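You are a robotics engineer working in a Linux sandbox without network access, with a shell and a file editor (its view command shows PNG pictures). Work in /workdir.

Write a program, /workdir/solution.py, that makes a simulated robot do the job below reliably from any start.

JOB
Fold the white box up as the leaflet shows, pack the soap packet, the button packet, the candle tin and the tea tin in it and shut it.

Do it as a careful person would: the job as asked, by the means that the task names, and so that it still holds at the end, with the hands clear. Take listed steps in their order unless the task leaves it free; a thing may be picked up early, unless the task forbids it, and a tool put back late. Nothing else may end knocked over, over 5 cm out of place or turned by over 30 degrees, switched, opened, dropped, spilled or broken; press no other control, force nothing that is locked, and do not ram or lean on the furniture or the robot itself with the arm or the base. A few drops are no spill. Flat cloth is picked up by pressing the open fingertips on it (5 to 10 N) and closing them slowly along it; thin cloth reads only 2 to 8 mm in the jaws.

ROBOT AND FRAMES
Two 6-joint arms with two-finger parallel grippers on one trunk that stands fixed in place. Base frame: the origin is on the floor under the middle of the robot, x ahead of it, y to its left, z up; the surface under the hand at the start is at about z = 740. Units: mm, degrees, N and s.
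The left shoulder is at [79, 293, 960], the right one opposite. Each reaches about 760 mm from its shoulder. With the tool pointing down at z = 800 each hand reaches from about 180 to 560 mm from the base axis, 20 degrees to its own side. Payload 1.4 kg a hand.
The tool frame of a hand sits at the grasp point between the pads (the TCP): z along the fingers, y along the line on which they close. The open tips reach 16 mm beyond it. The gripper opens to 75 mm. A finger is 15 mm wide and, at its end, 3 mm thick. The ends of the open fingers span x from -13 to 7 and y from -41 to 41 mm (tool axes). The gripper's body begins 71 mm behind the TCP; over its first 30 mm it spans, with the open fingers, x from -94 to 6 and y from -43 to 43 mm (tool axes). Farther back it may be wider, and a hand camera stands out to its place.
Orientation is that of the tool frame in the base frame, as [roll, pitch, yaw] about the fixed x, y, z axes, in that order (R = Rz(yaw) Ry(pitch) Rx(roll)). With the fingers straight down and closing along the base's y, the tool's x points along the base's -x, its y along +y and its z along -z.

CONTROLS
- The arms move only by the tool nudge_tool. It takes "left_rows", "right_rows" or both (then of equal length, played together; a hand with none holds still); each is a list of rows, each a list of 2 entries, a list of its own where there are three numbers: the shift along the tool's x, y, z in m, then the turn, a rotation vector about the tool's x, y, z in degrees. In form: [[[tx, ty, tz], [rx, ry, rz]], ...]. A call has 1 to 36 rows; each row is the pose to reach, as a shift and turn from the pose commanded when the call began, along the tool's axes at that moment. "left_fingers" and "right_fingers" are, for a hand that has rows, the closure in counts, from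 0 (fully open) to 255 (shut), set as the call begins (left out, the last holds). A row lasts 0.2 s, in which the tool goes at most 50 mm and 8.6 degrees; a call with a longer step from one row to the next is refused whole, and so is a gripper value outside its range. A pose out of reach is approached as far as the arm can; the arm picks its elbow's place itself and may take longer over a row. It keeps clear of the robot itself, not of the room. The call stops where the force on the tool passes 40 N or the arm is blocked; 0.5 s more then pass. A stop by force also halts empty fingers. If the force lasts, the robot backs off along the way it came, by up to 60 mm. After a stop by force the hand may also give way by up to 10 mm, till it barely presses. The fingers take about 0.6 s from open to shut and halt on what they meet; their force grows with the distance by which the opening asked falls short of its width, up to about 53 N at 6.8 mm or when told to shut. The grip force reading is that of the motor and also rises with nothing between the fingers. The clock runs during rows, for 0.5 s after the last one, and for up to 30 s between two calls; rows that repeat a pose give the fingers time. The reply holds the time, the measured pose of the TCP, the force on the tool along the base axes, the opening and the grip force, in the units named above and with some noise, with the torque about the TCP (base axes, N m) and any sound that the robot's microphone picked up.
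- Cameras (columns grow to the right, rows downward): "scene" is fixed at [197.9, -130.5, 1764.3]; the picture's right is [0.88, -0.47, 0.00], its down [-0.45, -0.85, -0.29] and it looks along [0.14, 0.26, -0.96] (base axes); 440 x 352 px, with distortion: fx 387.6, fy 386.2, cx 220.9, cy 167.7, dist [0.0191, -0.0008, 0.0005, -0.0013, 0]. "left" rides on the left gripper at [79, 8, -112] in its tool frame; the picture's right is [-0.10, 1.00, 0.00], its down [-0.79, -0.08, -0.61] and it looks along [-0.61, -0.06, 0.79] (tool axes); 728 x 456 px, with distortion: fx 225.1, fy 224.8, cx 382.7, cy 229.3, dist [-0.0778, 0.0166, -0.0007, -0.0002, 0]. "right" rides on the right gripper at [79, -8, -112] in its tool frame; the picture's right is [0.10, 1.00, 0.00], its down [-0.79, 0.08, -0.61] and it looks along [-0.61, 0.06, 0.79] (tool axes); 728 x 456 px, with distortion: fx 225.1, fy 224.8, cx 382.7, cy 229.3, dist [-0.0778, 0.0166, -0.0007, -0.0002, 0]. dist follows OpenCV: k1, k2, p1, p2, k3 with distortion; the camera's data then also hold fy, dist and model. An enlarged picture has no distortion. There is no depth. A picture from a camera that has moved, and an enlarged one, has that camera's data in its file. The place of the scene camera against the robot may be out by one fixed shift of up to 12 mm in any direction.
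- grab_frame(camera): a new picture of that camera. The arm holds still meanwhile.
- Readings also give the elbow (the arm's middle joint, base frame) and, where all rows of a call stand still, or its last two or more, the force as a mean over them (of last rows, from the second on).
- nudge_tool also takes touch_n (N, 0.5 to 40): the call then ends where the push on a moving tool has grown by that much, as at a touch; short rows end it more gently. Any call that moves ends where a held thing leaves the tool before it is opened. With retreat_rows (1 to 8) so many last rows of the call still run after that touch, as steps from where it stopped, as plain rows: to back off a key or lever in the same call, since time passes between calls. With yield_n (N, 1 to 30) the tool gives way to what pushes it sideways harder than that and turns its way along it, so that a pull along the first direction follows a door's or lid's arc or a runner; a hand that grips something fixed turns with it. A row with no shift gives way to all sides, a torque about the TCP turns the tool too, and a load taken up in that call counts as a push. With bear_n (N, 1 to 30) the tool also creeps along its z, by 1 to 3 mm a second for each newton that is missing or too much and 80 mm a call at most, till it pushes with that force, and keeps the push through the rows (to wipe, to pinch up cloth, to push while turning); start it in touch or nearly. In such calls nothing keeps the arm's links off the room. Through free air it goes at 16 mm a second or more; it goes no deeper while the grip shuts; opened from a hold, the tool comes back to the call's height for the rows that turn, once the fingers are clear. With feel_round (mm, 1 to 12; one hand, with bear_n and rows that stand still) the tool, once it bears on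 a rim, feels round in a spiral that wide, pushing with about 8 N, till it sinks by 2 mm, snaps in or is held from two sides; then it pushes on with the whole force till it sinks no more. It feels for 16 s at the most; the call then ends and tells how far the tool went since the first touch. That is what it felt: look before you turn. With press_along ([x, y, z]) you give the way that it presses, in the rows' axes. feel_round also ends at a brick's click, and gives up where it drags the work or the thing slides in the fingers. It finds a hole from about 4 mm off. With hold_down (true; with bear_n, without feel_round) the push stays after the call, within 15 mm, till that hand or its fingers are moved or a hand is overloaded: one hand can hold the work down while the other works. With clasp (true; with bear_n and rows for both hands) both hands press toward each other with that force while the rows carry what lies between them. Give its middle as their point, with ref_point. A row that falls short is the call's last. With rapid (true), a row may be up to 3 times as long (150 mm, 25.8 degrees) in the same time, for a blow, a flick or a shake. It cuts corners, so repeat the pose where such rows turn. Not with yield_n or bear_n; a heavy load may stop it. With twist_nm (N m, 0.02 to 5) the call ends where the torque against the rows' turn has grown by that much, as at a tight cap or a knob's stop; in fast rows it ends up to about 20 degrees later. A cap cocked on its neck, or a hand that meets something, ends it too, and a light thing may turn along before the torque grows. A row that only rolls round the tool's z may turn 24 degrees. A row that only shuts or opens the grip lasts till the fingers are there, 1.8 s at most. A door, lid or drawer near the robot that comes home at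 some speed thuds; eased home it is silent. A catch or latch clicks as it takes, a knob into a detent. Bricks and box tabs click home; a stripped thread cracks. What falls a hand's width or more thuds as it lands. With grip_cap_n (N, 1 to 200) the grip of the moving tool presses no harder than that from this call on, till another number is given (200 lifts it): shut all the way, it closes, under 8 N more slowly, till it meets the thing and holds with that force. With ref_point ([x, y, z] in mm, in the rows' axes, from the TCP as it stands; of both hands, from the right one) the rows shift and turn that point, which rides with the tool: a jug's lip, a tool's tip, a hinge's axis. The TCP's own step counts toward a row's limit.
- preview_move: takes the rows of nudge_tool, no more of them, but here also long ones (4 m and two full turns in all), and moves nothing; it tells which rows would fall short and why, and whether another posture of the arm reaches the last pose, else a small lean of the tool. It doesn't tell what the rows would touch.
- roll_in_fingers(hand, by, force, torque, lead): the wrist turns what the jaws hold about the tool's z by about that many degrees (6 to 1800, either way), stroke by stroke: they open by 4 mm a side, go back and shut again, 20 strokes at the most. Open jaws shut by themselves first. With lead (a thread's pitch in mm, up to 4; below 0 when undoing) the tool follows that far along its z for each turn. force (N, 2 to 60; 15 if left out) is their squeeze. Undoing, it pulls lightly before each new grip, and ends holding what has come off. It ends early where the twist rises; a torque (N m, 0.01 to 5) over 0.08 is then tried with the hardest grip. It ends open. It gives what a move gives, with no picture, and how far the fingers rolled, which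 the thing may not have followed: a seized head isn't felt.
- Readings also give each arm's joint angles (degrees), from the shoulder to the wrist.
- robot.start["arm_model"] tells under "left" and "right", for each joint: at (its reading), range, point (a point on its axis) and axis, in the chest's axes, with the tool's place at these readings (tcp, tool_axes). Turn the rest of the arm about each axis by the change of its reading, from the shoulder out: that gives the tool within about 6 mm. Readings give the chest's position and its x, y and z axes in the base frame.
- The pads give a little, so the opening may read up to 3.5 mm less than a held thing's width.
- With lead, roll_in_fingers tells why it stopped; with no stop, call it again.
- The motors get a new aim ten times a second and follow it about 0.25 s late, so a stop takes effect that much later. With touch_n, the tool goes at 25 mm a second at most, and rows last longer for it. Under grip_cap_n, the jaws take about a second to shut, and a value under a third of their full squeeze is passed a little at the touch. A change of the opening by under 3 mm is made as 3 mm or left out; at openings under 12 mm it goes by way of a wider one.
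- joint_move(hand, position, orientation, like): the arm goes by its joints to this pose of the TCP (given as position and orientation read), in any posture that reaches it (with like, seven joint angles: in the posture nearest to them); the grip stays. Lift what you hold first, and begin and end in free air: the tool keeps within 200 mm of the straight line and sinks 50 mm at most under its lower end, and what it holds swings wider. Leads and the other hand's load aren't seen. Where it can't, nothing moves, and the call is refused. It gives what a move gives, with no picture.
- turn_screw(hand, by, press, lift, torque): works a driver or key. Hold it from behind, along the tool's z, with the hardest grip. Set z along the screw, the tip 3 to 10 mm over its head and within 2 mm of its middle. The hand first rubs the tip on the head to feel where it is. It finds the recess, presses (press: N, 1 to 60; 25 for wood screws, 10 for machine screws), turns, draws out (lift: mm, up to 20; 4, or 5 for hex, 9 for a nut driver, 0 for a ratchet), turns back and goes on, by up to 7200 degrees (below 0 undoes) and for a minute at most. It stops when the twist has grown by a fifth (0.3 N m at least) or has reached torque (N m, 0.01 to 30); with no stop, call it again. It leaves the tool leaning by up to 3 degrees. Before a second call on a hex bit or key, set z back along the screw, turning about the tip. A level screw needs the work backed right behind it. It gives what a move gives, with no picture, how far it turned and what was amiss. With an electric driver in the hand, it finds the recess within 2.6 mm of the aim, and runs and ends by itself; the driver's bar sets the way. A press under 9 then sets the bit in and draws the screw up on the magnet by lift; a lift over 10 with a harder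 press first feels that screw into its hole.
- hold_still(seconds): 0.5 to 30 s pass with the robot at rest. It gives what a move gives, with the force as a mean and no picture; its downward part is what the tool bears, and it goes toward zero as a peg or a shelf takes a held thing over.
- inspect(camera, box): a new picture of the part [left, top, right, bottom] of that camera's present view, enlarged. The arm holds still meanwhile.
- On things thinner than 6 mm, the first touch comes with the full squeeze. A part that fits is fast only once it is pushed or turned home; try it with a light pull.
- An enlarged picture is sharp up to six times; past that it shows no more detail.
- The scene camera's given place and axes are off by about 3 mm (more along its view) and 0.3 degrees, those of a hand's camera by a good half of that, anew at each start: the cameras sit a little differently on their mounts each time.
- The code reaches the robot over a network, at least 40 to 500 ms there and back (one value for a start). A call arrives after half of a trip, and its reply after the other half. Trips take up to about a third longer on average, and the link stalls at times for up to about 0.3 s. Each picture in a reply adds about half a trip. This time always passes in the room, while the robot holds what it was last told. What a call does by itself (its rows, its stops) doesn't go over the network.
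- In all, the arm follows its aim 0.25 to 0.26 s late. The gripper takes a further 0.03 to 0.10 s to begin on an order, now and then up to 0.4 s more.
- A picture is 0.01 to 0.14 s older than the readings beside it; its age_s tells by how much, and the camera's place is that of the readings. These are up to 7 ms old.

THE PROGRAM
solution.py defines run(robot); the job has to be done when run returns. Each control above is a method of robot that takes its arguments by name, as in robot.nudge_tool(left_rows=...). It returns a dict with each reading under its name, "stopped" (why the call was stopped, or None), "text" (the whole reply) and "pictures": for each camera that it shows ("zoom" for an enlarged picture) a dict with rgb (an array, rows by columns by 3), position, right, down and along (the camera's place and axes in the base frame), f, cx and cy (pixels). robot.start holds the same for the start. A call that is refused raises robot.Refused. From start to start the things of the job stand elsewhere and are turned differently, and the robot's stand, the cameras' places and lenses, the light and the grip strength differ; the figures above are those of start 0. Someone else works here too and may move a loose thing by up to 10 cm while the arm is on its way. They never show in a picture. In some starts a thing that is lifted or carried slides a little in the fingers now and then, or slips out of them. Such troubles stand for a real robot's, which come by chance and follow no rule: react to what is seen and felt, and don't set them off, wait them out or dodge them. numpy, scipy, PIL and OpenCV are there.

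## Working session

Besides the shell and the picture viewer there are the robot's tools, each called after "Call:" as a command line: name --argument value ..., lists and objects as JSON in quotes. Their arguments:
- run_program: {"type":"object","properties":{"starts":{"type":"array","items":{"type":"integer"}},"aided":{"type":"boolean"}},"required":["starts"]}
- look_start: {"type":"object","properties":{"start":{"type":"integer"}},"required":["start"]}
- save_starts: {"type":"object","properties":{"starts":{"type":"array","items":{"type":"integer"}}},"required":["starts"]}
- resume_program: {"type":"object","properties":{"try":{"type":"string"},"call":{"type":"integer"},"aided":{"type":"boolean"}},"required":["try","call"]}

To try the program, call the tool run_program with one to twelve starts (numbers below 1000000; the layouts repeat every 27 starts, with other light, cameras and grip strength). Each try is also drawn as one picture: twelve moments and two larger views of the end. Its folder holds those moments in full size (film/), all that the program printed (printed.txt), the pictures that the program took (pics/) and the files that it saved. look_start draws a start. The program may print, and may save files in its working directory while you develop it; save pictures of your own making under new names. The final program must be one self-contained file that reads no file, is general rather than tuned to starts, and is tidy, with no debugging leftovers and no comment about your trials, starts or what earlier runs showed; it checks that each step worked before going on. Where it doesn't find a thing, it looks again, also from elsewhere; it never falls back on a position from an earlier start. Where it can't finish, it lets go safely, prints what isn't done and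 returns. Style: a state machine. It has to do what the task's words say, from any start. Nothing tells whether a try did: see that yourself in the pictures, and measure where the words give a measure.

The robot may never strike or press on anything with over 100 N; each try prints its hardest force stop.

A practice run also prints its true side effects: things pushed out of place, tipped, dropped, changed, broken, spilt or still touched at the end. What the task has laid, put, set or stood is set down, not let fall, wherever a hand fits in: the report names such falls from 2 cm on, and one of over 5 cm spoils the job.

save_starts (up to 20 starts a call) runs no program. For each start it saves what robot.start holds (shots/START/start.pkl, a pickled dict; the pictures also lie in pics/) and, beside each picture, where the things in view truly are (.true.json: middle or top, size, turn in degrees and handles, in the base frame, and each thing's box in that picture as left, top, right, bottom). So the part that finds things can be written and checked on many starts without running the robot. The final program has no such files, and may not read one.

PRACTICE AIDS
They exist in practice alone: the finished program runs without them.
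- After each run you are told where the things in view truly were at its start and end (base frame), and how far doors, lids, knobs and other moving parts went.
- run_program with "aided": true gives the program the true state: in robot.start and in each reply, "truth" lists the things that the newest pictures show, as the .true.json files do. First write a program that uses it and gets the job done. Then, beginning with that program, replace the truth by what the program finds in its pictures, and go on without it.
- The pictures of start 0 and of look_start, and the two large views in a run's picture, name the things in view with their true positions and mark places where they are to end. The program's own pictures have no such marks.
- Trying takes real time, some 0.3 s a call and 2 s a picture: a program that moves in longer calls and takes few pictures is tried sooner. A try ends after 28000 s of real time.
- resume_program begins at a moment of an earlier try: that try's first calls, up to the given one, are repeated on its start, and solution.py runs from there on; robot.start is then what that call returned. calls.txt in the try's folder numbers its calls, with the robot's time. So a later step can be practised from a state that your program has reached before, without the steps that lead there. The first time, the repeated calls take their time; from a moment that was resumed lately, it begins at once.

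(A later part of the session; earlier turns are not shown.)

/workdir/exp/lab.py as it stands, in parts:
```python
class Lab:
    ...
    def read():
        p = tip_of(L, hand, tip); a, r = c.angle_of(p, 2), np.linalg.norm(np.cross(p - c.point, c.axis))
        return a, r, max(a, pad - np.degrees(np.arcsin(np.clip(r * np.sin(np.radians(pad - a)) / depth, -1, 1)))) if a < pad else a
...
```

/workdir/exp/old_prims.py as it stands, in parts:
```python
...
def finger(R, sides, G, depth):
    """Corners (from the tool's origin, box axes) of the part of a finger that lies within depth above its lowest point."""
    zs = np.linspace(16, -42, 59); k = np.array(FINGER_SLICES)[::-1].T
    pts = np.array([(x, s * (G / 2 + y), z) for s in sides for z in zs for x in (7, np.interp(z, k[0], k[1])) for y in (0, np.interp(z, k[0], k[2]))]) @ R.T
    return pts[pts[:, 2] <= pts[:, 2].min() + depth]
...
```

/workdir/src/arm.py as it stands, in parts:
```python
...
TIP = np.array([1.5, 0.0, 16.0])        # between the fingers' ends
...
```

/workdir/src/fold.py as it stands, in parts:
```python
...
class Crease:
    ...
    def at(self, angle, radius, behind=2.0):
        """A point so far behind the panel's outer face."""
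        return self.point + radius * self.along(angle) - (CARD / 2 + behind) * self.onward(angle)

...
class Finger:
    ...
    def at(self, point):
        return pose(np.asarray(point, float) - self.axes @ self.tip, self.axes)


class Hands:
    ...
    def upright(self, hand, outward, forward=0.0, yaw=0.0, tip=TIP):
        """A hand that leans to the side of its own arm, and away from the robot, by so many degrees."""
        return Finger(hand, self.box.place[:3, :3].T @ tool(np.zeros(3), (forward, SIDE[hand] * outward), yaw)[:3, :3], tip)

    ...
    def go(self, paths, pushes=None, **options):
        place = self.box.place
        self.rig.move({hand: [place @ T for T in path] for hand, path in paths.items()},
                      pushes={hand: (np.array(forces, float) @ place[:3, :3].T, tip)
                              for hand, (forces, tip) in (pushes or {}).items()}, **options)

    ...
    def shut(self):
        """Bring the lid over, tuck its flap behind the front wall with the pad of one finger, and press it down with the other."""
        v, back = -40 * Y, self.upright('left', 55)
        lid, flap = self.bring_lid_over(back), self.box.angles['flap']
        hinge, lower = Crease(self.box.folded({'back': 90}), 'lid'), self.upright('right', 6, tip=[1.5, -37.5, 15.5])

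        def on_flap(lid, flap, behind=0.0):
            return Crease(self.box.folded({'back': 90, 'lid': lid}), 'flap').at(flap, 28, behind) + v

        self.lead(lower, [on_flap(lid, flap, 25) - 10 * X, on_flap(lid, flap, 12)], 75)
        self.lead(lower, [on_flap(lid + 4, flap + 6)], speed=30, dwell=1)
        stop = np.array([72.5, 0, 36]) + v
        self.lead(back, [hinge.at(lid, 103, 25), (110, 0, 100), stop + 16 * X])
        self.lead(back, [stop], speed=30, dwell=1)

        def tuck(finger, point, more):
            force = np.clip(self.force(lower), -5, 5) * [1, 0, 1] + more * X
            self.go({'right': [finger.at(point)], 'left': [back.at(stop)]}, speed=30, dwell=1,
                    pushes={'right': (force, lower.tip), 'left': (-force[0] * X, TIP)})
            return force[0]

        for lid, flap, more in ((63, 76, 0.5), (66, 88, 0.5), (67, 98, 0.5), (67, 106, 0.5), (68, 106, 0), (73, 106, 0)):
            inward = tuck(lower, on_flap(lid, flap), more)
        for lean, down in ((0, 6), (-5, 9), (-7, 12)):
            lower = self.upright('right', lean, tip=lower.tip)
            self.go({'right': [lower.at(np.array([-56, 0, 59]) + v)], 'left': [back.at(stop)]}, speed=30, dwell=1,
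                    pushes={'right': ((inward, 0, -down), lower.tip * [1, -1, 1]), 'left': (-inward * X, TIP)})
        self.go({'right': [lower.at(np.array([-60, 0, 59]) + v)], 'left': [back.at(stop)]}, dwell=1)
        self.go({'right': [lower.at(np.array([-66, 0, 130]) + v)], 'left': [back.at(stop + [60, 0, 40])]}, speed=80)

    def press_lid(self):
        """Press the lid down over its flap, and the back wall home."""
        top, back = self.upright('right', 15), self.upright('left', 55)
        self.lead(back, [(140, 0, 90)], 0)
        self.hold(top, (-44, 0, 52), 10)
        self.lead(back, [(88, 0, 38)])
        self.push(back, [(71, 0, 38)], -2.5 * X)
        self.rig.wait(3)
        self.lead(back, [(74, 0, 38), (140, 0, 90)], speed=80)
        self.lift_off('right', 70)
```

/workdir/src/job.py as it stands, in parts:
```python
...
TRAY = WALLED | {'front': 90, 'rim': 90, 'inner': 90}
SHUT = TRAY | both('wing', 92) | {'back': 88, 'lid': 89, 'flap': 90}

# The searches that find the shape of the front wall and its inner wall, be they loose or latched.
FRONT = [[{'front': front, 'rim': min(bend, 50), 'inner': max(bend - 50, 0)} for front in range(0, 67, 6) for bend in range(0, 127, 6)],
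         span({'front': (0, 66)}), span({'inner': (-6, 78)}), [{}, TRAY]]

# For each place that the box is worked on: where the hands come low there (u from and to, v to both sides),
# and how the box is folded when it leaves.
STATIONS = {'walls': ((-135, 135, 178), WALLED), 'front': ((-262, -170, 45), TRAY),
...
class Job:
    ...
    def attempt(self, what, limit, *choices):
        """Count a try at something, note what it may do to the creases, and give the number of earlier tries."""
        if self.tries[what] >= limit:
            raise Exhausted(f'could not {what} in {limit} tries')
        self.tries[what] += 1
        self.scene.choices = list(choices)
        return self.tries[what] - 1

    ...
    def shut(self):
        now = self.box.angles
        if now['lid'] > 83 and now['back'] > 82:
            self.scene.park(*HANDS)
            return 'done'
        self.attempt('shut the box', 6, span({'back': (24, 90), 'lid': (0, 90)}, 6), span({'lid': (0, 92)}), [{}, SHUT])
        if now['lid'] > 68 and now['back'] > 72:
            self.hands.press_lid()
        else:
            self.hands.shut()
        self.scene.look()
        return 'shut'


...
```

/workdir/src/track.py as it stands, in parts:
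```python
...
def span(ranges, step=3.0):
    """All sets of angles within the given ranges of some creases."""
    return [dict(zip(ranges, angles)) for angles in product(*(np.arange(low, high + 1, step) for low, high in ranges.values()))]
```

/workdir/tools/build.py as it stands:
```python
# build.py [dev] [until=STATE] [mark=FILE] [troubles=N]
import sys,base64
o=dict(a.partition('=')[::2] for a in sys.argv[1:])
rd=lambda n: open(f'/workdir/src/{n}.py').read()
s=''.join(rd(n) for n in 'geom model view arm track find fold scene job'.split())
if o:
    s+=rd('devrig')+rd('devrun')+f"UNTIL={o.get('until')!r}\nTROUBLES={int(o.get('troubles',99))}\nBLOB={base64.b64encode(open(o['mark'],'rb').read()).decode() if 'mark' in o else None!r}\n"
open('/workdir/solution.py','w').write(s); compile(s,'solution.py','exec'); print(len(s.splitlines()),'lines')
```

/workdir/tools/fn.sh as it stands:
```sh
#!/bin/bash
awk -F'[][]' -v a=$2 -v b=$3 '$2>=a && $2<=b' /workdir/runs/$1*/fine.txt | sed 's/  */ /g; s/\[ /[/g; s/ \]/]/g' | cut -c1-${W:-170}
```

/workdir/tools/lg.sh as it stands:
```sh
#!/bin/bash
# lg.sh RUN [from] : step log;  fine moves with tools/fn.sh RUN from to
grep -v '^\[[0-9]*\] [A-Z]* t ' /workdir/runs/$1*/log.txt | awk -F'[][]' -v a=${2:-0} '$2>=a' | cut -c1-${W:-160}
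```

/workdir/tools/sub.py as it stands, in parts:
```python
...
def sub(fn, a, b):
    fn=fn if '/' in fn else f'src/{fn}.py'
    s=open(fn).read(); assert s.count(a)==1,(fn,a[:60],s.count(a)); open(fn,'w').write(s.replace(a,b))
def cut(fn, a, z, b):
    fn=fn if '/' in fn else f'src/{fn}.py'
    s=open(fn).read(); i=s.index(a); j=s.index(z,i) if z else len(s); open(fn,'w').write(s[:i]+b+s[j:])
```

```bash
cd /workdir; cat tools/sub.py tools/t_look.py; cat > /tmp/p.py <<'EOF'
exec(open('tools/sub.py').read())
sub('fold', "self.upright('right', 6, tip=[1.5, -37.5, 15.5])", "self.upright('right', 10, tip=[1.5, -37.5, 15.5])")
cut('fold', "        def tuck(finger, point, more):", "    def press_lid(self):", '''        def tuck(finger, point, force, tip):
            self.go({'right': [finger.at(point)], 'left': [back.at(stop)]}, speed=30, dwell=1,
                    pushes={'right': (force, tip), 'left': (-force[0] * X, TIP)})

        for lid, flap, more in ((63, 76, 0.5), (66, 88, 0.5), (67, 98, 0.5), (67, 106, 0.5), (69, 108, 0), (73, 106, 0)):
            force = np.clip(self.force(lower), -5, 5) * [1, 0, 1] + more * X
            tuck(lower, on_flap(lid, flap), force, lower.tip)
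        # The flap's end slides down the pad into the tray, while the other finger comes down on the lid.
        for lean, u, w, inward, down in ((10, -53, 53, 1.1, 4), (5, -54, 52, 1.1, 6), (-2, -60, 54, 0.5, 9), (-6, -63, 58, 0, 11)):
            lower = self.upright('right', lean, tip=lower.tip)
            tuck(lower, np.array([u, 0, w]) + v, np.array([inward * force[0], 0, -down]), lower.tip * [1, -1, 1])
        tuck(lower, np.array([-64, 0, 59]) + v, np.zeros(3), TIP)
        self.go({'right': [lower.at(np.array([-68, 0, 130]) + v)], 'left': [back.at(stop + [60, 0, 40])]}, speed=80)

''')
sub('job', """        self.attempt('shut the box', 6, span({'back': (24, 90), 'lid': (0, 90)}, 6), span({'lid': (0, 92)}), [{}, SHUT])""",
"""        self.attempt('shut the box', 6, *LID)""")
sub('job', """# The searches that find the shape of the front wall and its inner wall, be they loose or latched.
""", """# The searches that find the shape of the front wall and its inner wall, be they loose or latched; and that of the lid.
""")
sub('job', """span({'inner': (-6, 78)}), [{}, TRAY]]
""", """span({'inner': (-6, 78)}), [{}, TRAY]]
LID = [span({'back': (24, 90), 'lid': (0, 66), 'flap': (60, 60)}, 6) + span({'back': (82, 88), 'lid': (72, 90), 'flap': (90, 90)}, 6),
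       span({'lid': (0, 92)}), span({'back': (24, 92)}), span({'flap': (45, 96)})]
""")
EOF
python3 /tmp/p.py; CH="LID" python3 tools/t_look.py 'runs/058*/look_11*_0.pkl'
```

```text
import os; os.chdir('/workdir')
def sub(fn, a, b):
    fn=fn if '/' in fn else f'src/{fn}.py'
    s=open(fn).read(); assert s.count(a)==1,(fn,a[:60],s.count(a)); open(fn,'w').write(s.replace(a,b))
def cut(fn, a, z, b):
    fn=fn if '/' in fn else f'src/{fn}.py'
    s=open(fn).read(); i=s.index(a); j=s.index(z,i) if z else len(s); open(fn,'w').write(s[:i]+b+s[j:])
# t_look.py pattern : follow on saved looks, with the present code
exec(open('/workdir/tools/dev.py').read())
import time,warnings; warnings.simplefilter('ignore')
for f in sorted([f for p in sys.argv[1:] for f in glob.glob(p)],key=lambda f:(f.split('/')[1],int(f.split('_')[-2]))):
    tr,V,ch,far,T=load(open(f,'rb').read()); t=merged(T); t0=time.time()
    if not getattr(tr,'tints',None): tr.tints=load(open(os.path.dirname(f)+'/table.pkl','rb').read())[1]
    if os.environ.get('CH'): ch=eval(os.environ['CH'])
    sh=tr.follow(V,ch,far)
    print(f[5:8],f.split('_')[-2],f'{sh:.2f} {time.time()-t0:.1f}s',*(f'{abbr(n)}={v:.0f}/{t[n]:.0f}' for n,v in tr.box.angles.items() if abs(v-t.get(n,v))>3))
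058 1115 0.74 1.2s rim=90/83 inner=90/96 RW=93/89
058 1119 0.64 1.3s rim=90/83 inner=90/96 flap=61/56 RW=93/89
058 1169 0.44 1.2s rim=90/83 inner=90/96 lid=36/44 flap=58/66 LW=94/91 RW=92/89
058 1173 0.46 1.2s rim=90/83 inner=90/96 back=91/50 lid=8/44 flap=88/66 RW=93/89
058 1177 0.57 1.2s rim=90/83 inner=90/96 flap=59/66 RW=93/89
```

```bash
cd /workdir; CH="LID" python3 tools/t_look.py 'runs/058*/look_11*_1.pkl'; tools/lg.sh 058 1060; cat tools/show.py; python3 tools/build.py dev troubles=1 mark=runs/058_start108/mark_1065.pkl
```

```text
058 1115 0.74 1.6s rim=90/83 inner=90/96 RW=93/89
058 1169 0.65 1.6s rim=90/83 inner=90/96 RW=92/89
058 1173 0.65 1.6s rim=90/83 inner=90/96 RW=94/89
058 1177 0.58 1.5s rim=90/83 inner=90/96 RW=93/89
[1061]   put   (330,-63,90) 
[1065]     look 0.78 (326,-64,89) err(-4,-1,-1) rim=90/83 inner=90/96 RW=93/89
[1081]     bring_lid_over  59.5 (330,-63,90) back=90 lid=54
[1111]   shut   (329,-62,90) back=77 flap=56 lid=58 RBE=89
[1115]     look 0.45 (327,-51,89) err(-2,12,-0) front=88/89 rim=90/83 inner=90/96 back=90/50 lid=9/43 flap=53/56 LBE=93/89 RW=93/89
[1115]     lookF 0.39 (325,-52,89) err(-4,11,0) front=88/89 rim=90/83 inner=90/96 back=90/50 lid=4/43 flap=54/56 RW=93/89
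[1119]     look 0.64 (325,-62,88) err(-4,1,-1) front=88/89 rim=90/83 inner=90/96 back=65/50 lid=27/43 flap=60/56 LBE=95/89 RW=93/89
[1135]     bring_lid_over  58.2 (329,-63,89) back=83 lid=61
[1165]   shut   (322,-104,89) back=65 flap=66 lid=50
[1169]     look 0.37 (318,-64,89) err(-4,40,-0) front=88/89 rim=90/83 inner=90/96 back=92 lid=11/44 flap=56/66 RW=93/89
[1169]     lookF 0.43 (319,-100,89) err(-3,4,-0) front=88/89 rim=90/83 inner=90/96 back=84 lid=7/44 flap=60/66 RW=93/89
[1173]     look 0.38 (320,-69,89) err(-2,35,-0) front=88/89 rim=90/83 inner=90/96 back=85/50 lid=16/44 flap=63/66 RW=93/89
[1173]     lookF 0.50 (319,-107,89) err(-3,-3,-0) front=88/89 rim=90/83 inner=90/96 back=53/50 lid=39/44 flap=60/66 RW=95/89
[1177]     look 0.40 (316,-83,89) err(-6,21,0) front=88/89 rim=90/83 inner=90/96 back=84 lid=17/44 flap=60/66 LW=98/91 RW=95/89
[1177]     lookF 0.50 (317,-104,89) err(-5,0,0) front=88/89 rim=90/83 inner=90/96 back=87 lid=0/44 flap=63/66 RW=93/89
[1177] FAILURE the box is not as expected
# show.py look.pkl ... : the views with the fitted (or TRUE=1: true) model
exec(open('/workdir/tools/dev.py').read())
ims=[]
for f in sys.argv[1:]:
    tr,V,ch,far,T=load(open(glob.glob(f)[0],'rb').read())
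    if os.environ.get('TRUE'): tr.box=tr.box.folded(merged(T)); ch=[]
    print(round(tr.follow(V,ch,far),2),{abbr(k):round(v) for k,v in tr.box.angles.items() if abs(v)>2})
    ims+=[overlay(v,tr.box,1.4,(620,420)) for v in V]
sheet(ims,2)
2021 lines
```

Call:
resume_program --try "058_start108" --call 1065 --aided true

```text
start 108: the program ran to its end; ended at 1072 s after 54 calls; force stops 0; side effects: none; picture: runs/059_start108/film.png
truly, at the start (base frame, mm): white box middle [374.0, 25.0, 741.0], turned -63.0 degrees; soap packet middle [230.0, 236.0, 749.0], turned 63.0 degrees; white box inside top [375.0, 26.0, 743.0], turned -63.0 degrees; button packet middle [376.0, -193.0, 749.0], turned 106.0 degrees; candle tin middle [347.0, 270.0, 750.0], turned 125.0 degrees; tea tin middle [483.0, -263.0, 750.0], turned -11.0 degrees; white box right front ear middle [343.0, -125.0, 741.0], turned to -0.0 degrees (shut 90.0, open 0.0); white box left side middle [319.0, 132.0, 741.0], turned to 0.0 degrees (shut 90.0, open 0.0); white box left front ear middle [235.0, 89.0, 741.0], turned to -0.0 degrees (shut 90.0, open 0.0); white box inner wall middle [243.0, -41.0, 741.0], turned to -0.0 degrees (shut 90.0, open 0.0); white box wall top middle [267.0, -29.0, 741.0], turned to -0.0 degrees (shut 90.0, open 0.0); white box left back ear middle [402.0, 174.0, 741.0], turned to 0.0 degrees (shut 90.0, open 0.0); white box front wall middle [291.0, -17.0, 741.0], turned to -0.0 degrees (shut 90.0, open 0.0); white box right side middle [428.0, -82.0, 741.0], turned to 0.0 degrees (shut 90.0, open 0.0); white box back wall middle [456.0, 67.0, 741.0], turned to -0.0 degrees (shut 90.0, open 0.0); white box left lid wing middle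 [487.0, 206.0, 741.0], turned to 0.0 degrees (shut 90.0, open 0.0)
truly, at the end (base frame, mm): white box middle [329.0, -62.0, 741.0], turned 0.0 degrees; white box inside top [329.0, -60.0, 743.0], turned 0.0 degrees; white box wall top middle [329.0, -128.0, 789.0], turned to 82.8 degrees (shut 90.0, open 0.0); white box front wall middle [329.0, -131.0, 765.0], turned to 89.4 degrees (shut 90.0, open 0.0); white box inner wall middle [329.0, -124.0, 766.0], turned to 96.2 degrees (shut 90.0, open 0.0); white box lid flap middle [329.0, -120.0, 763.0], turned to 84.2 degrees (shut 90.0, open 0.0); white box left front ear middle [262.0, -128.0, 765.0], turned to 89.6 degrees (shut 90.0, open 0.0); white box lid middle [329.0, -55.0, 785.0], turned to 95.4 degrees (shut 90.0, open 0.0); white box left side middle [233.0, -62.0, 765.0], turned to 89.7 degrees (shut 90.0, open 0.0); white box left lid wing middle [238.0, -57.0, 767.0], turned to 91.9 degrees (shut 90.0, open 0.0); white box right side middle [426.0, -62.0, 765.0], turned to 89.7 degrees (shut 90.0, open 0.0); orange t-shirt middle [432.0, -531.0, 766.0], its own corners (two of the hem, then the upper outer ends) [[451.0, -531.0, 741.0], [395.0, -492.0, 741.0], [360.0, -469.0, 745.0], [522.0, -569.0, 741.0]], the middle of its top edge [382.0, -427.0, 741.0], 24% lying open; white box back wall middle [329.0, 8.0, 765.0], turned to 87.5 degrees (shut 90.0, open 0.0); white box left back ear middle [259.0, 4.0, 765.0], turned to 89.5 degrees (shut 90.0, open 0.0)
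truly, parts that move: white box right front ear turns from 90 (shut) to 0 (open) degrees: -0 at the start, -0 to -0 on the way, -0 at the end; white box left side turns from 90 (shut) to 0 (open) degrees: 0 at the start, 0 to 89.7 on the way, 89.7 at the end; white box left front ear turns from 90 (shut) to 0 (open) degrees: -0 at the start, -0 to 89.6 on the way, 89.6 at the end; white box inner wall turns from 90 (shut) to 0 (open) degrees: -0 at the start, -0 to 96.5 on the way, 96.2 at the end; white box wall top turns from 90 (shut) to 0 (open) degrees: -0 at the start, -0 to 82.8 on the way, 82.8 at the end; white box left back ear turns from 90 (shut) to 0 (open) degrees: 0 at the start, 0 to 90.3 on the way, 89.5 at the end; white box front wall turns from 90 (shut) to 0 (open) degrees: -0 at the start, -0 to 89.5 on the way, 89.4 at the end; white box right side turns from 90 (shut) to 0 (open) degrees: 0 at the start, 0 to 89.8 on the way, 89.7 at the end
The box is folded, packed and shut.
```

```bash
cd /workdir; tools/fn.sh 059 1083 1130; tools/lg.sh 059; ls runs/059*/ runs/059*/film
```

```text
[1083] go (330, -63, 90) | r [-37.2 -39. 121.8] F [0.1 -0. -0.4] g74 
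[1085] go (330, -63, 90) lid=58 flap=66 | r [-33.7 -42. 102.1] F [0.5 0.1 -2.1] g74 
[1087] go (330, -63, 90) | l [91.9 -39.5 37.3] F [-2.3 -0.3 -1.1] g0 
[1089] go (330, -63, 90) | l [75.5 -39.7 36.7] F [-1.7 -0.2 -0.9] g0 
[1091] go (330, -62, 90) flap=76 lid=60 | l [73.3 -41.4 37.2] F [-0.6 0.3 -0.4] g0 | r [-67. -41.8 86.8] F [0.9 0.2 -2.2] g74 
[1093] go (330, -62, 90) flap=85 back=89 lid=63 | l [72.7 -40.6 36.7] F [-1.2 0.1 -0.2] g0 | r [-63.1 -41.7 76.7] F [1.5 0.2 -2.5] g74 
[1095] go (330, -62, 90) flap=93 lid=65 | l [72.5 -40.4 36.7] F [-1.8 -0. -0.1] g0 | r [-59.4 -41.9 70.7] F [2.2 0.2 -2.] g75 
[1097] go (329, -62, 90) flap=99 | l [72.4 -40.6 36.8] F [-2. 0.2 -0.1] g0 | r [-55. -41.6 70.7] F [2.7 0.2 -1.8] g75 
[1099] go (329, -62, 90) flap=100 | l [72.4 -40.6 36.7] F [-2. 0.2 -0.1] g0 | r [-54.7 -41.7 68.2] F [2.9 0.1 -2.5] g75 
[1101] go (329, -62, 90) flap=102 lid=70 | l [72.8 -39.9 36.4] F [-2.5 0.1 -0.2] g0 | r [-54.6 -41.5 58.6] F [2.9 0.1 -2.8] g75 
[1103] go (329, -62, 90) lid=71 | l [72.8 -39.7 36.4] F [-2.8 0. -0.2] g0 | r [19.2 -41. 68.2] F [3.8 0.2 -4.9] g75 
[1105] go (329, -62, 90) back=88 lid=83 flap=94 | l [73.2 -39.7 36.] F [-2.9 0.1 -0.1] g0 | r [18.3 -41.7 57.2] F [3. 0.3 -5.6] g75 
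[1107] go (329, -62, 90) RBE=89 lid=95 flap=84 | l [72.9 -40.4 35.8] F [-1.4 0.2 -0.] g0 | r [16.8 -42.4 45.3] F [0.3 0.3 -6.1] g74 
[1109] go (329, -62, 90) | l [73. -39.8 35.7] F [-0.4 0.1 -0.1] g0 | r [14.4 -42.9 45.1] F [-1.1 0.1 -8.8] g74 
[1111] go (329, -62, 90) | l [73.2 -39.7 35.6] F [-0.5 0.1 -0.2] g0 | r [-26.9 -37.6 51.7] F [-0.3 -0.5 1.1] g74 
[1113] go (329, -62, 90) | l [132.3 -37.5 71.2] F [1.1 -0.2 1.1] g0 | r [-27.9 -37.4 121.6] F [-0.3 -0.6 1.4] g74 
[1081]     bring_lid_over  59.6 (330,-63,90) back=90 flap=52 front=89 inner=96 LFE=90 LW=92 lid=55 RBE=91 RW=89 rim=83
[1113]   shut   (329,-62,90) back=88 flap=84 LBE=90 lid=95 RBE=89 RS=90
[1117]     look 0.71 (327,-64,90) err(-2,-2,-0) rim=90/83 inner=90/96 back=88/88 lid=90/95 flap=68/84
runs/059_start108/:
calls.txt
film
film.png
fine.txt
log.txt
look_1117_0.pkl
mark_1065.pkl
mark_1117.pkl
pics
printed.txt
solution.py

runs/059_start108/film:
00_823s.png
01_867s.png
02_867s.png
03_913s.png
04_913s.png
05_962s.png
06_962s.png
07_1013s.png
08_1013s.png
09_1068s.png
10_1068s.png
11_1072s.png
```

View /workdir/runs/059_start108/film.png

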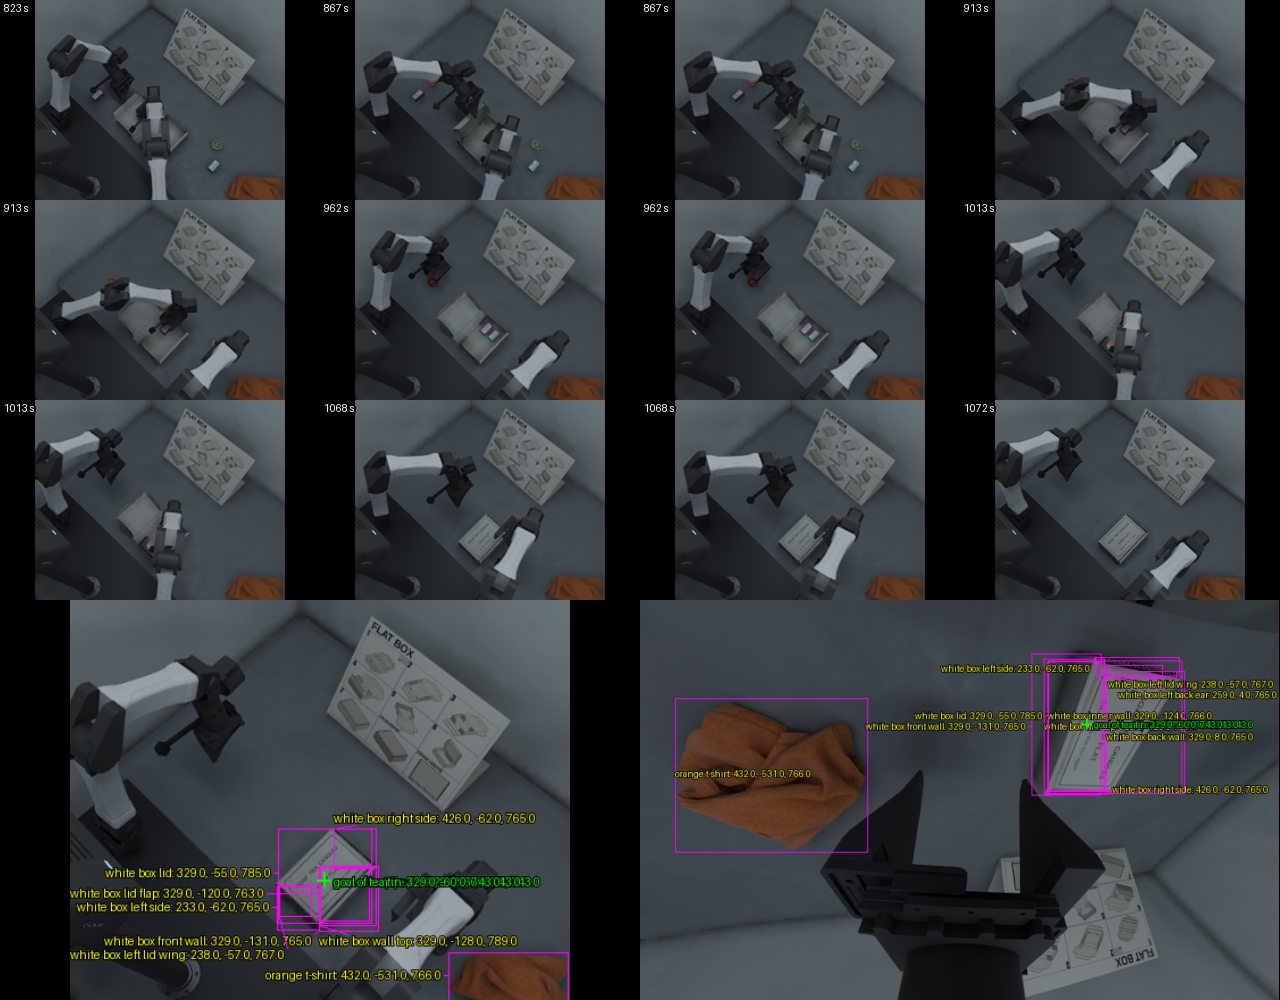

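```bash
cd /workdir; cat > /tmp/p.py <<'EOF'
exec(open('tools/sub.py').read())
cut('fold', "        for lean, u, w, inward, down in ((10, -53", "        tuck(lower, np.array([-64, 0, 59])", '''        for lean, u, w, inward, more in ((10, -53, 53, 1.1, 1.2), (5, -54, 52, 1.1, 1.2), (-1, -60, 54, 0.5, 0), (-3, -63, 55, 0, 0)):
            lower, upper = (self.upright('right', lean, tip=lower.tip * [1, side, 1]) for side in (1, -1))
            down = np.clip(more - self.force(upper)[2], 3, 12)
            tuck(lower, np.array([u, 0, w]) + v, np.array([inward * force[0], 0, -down]), upper.tip)
''')
EOF
python3 /tmp/p.py; python3 tools/build.py dev troubles=2
```

```text
2022 lines
```

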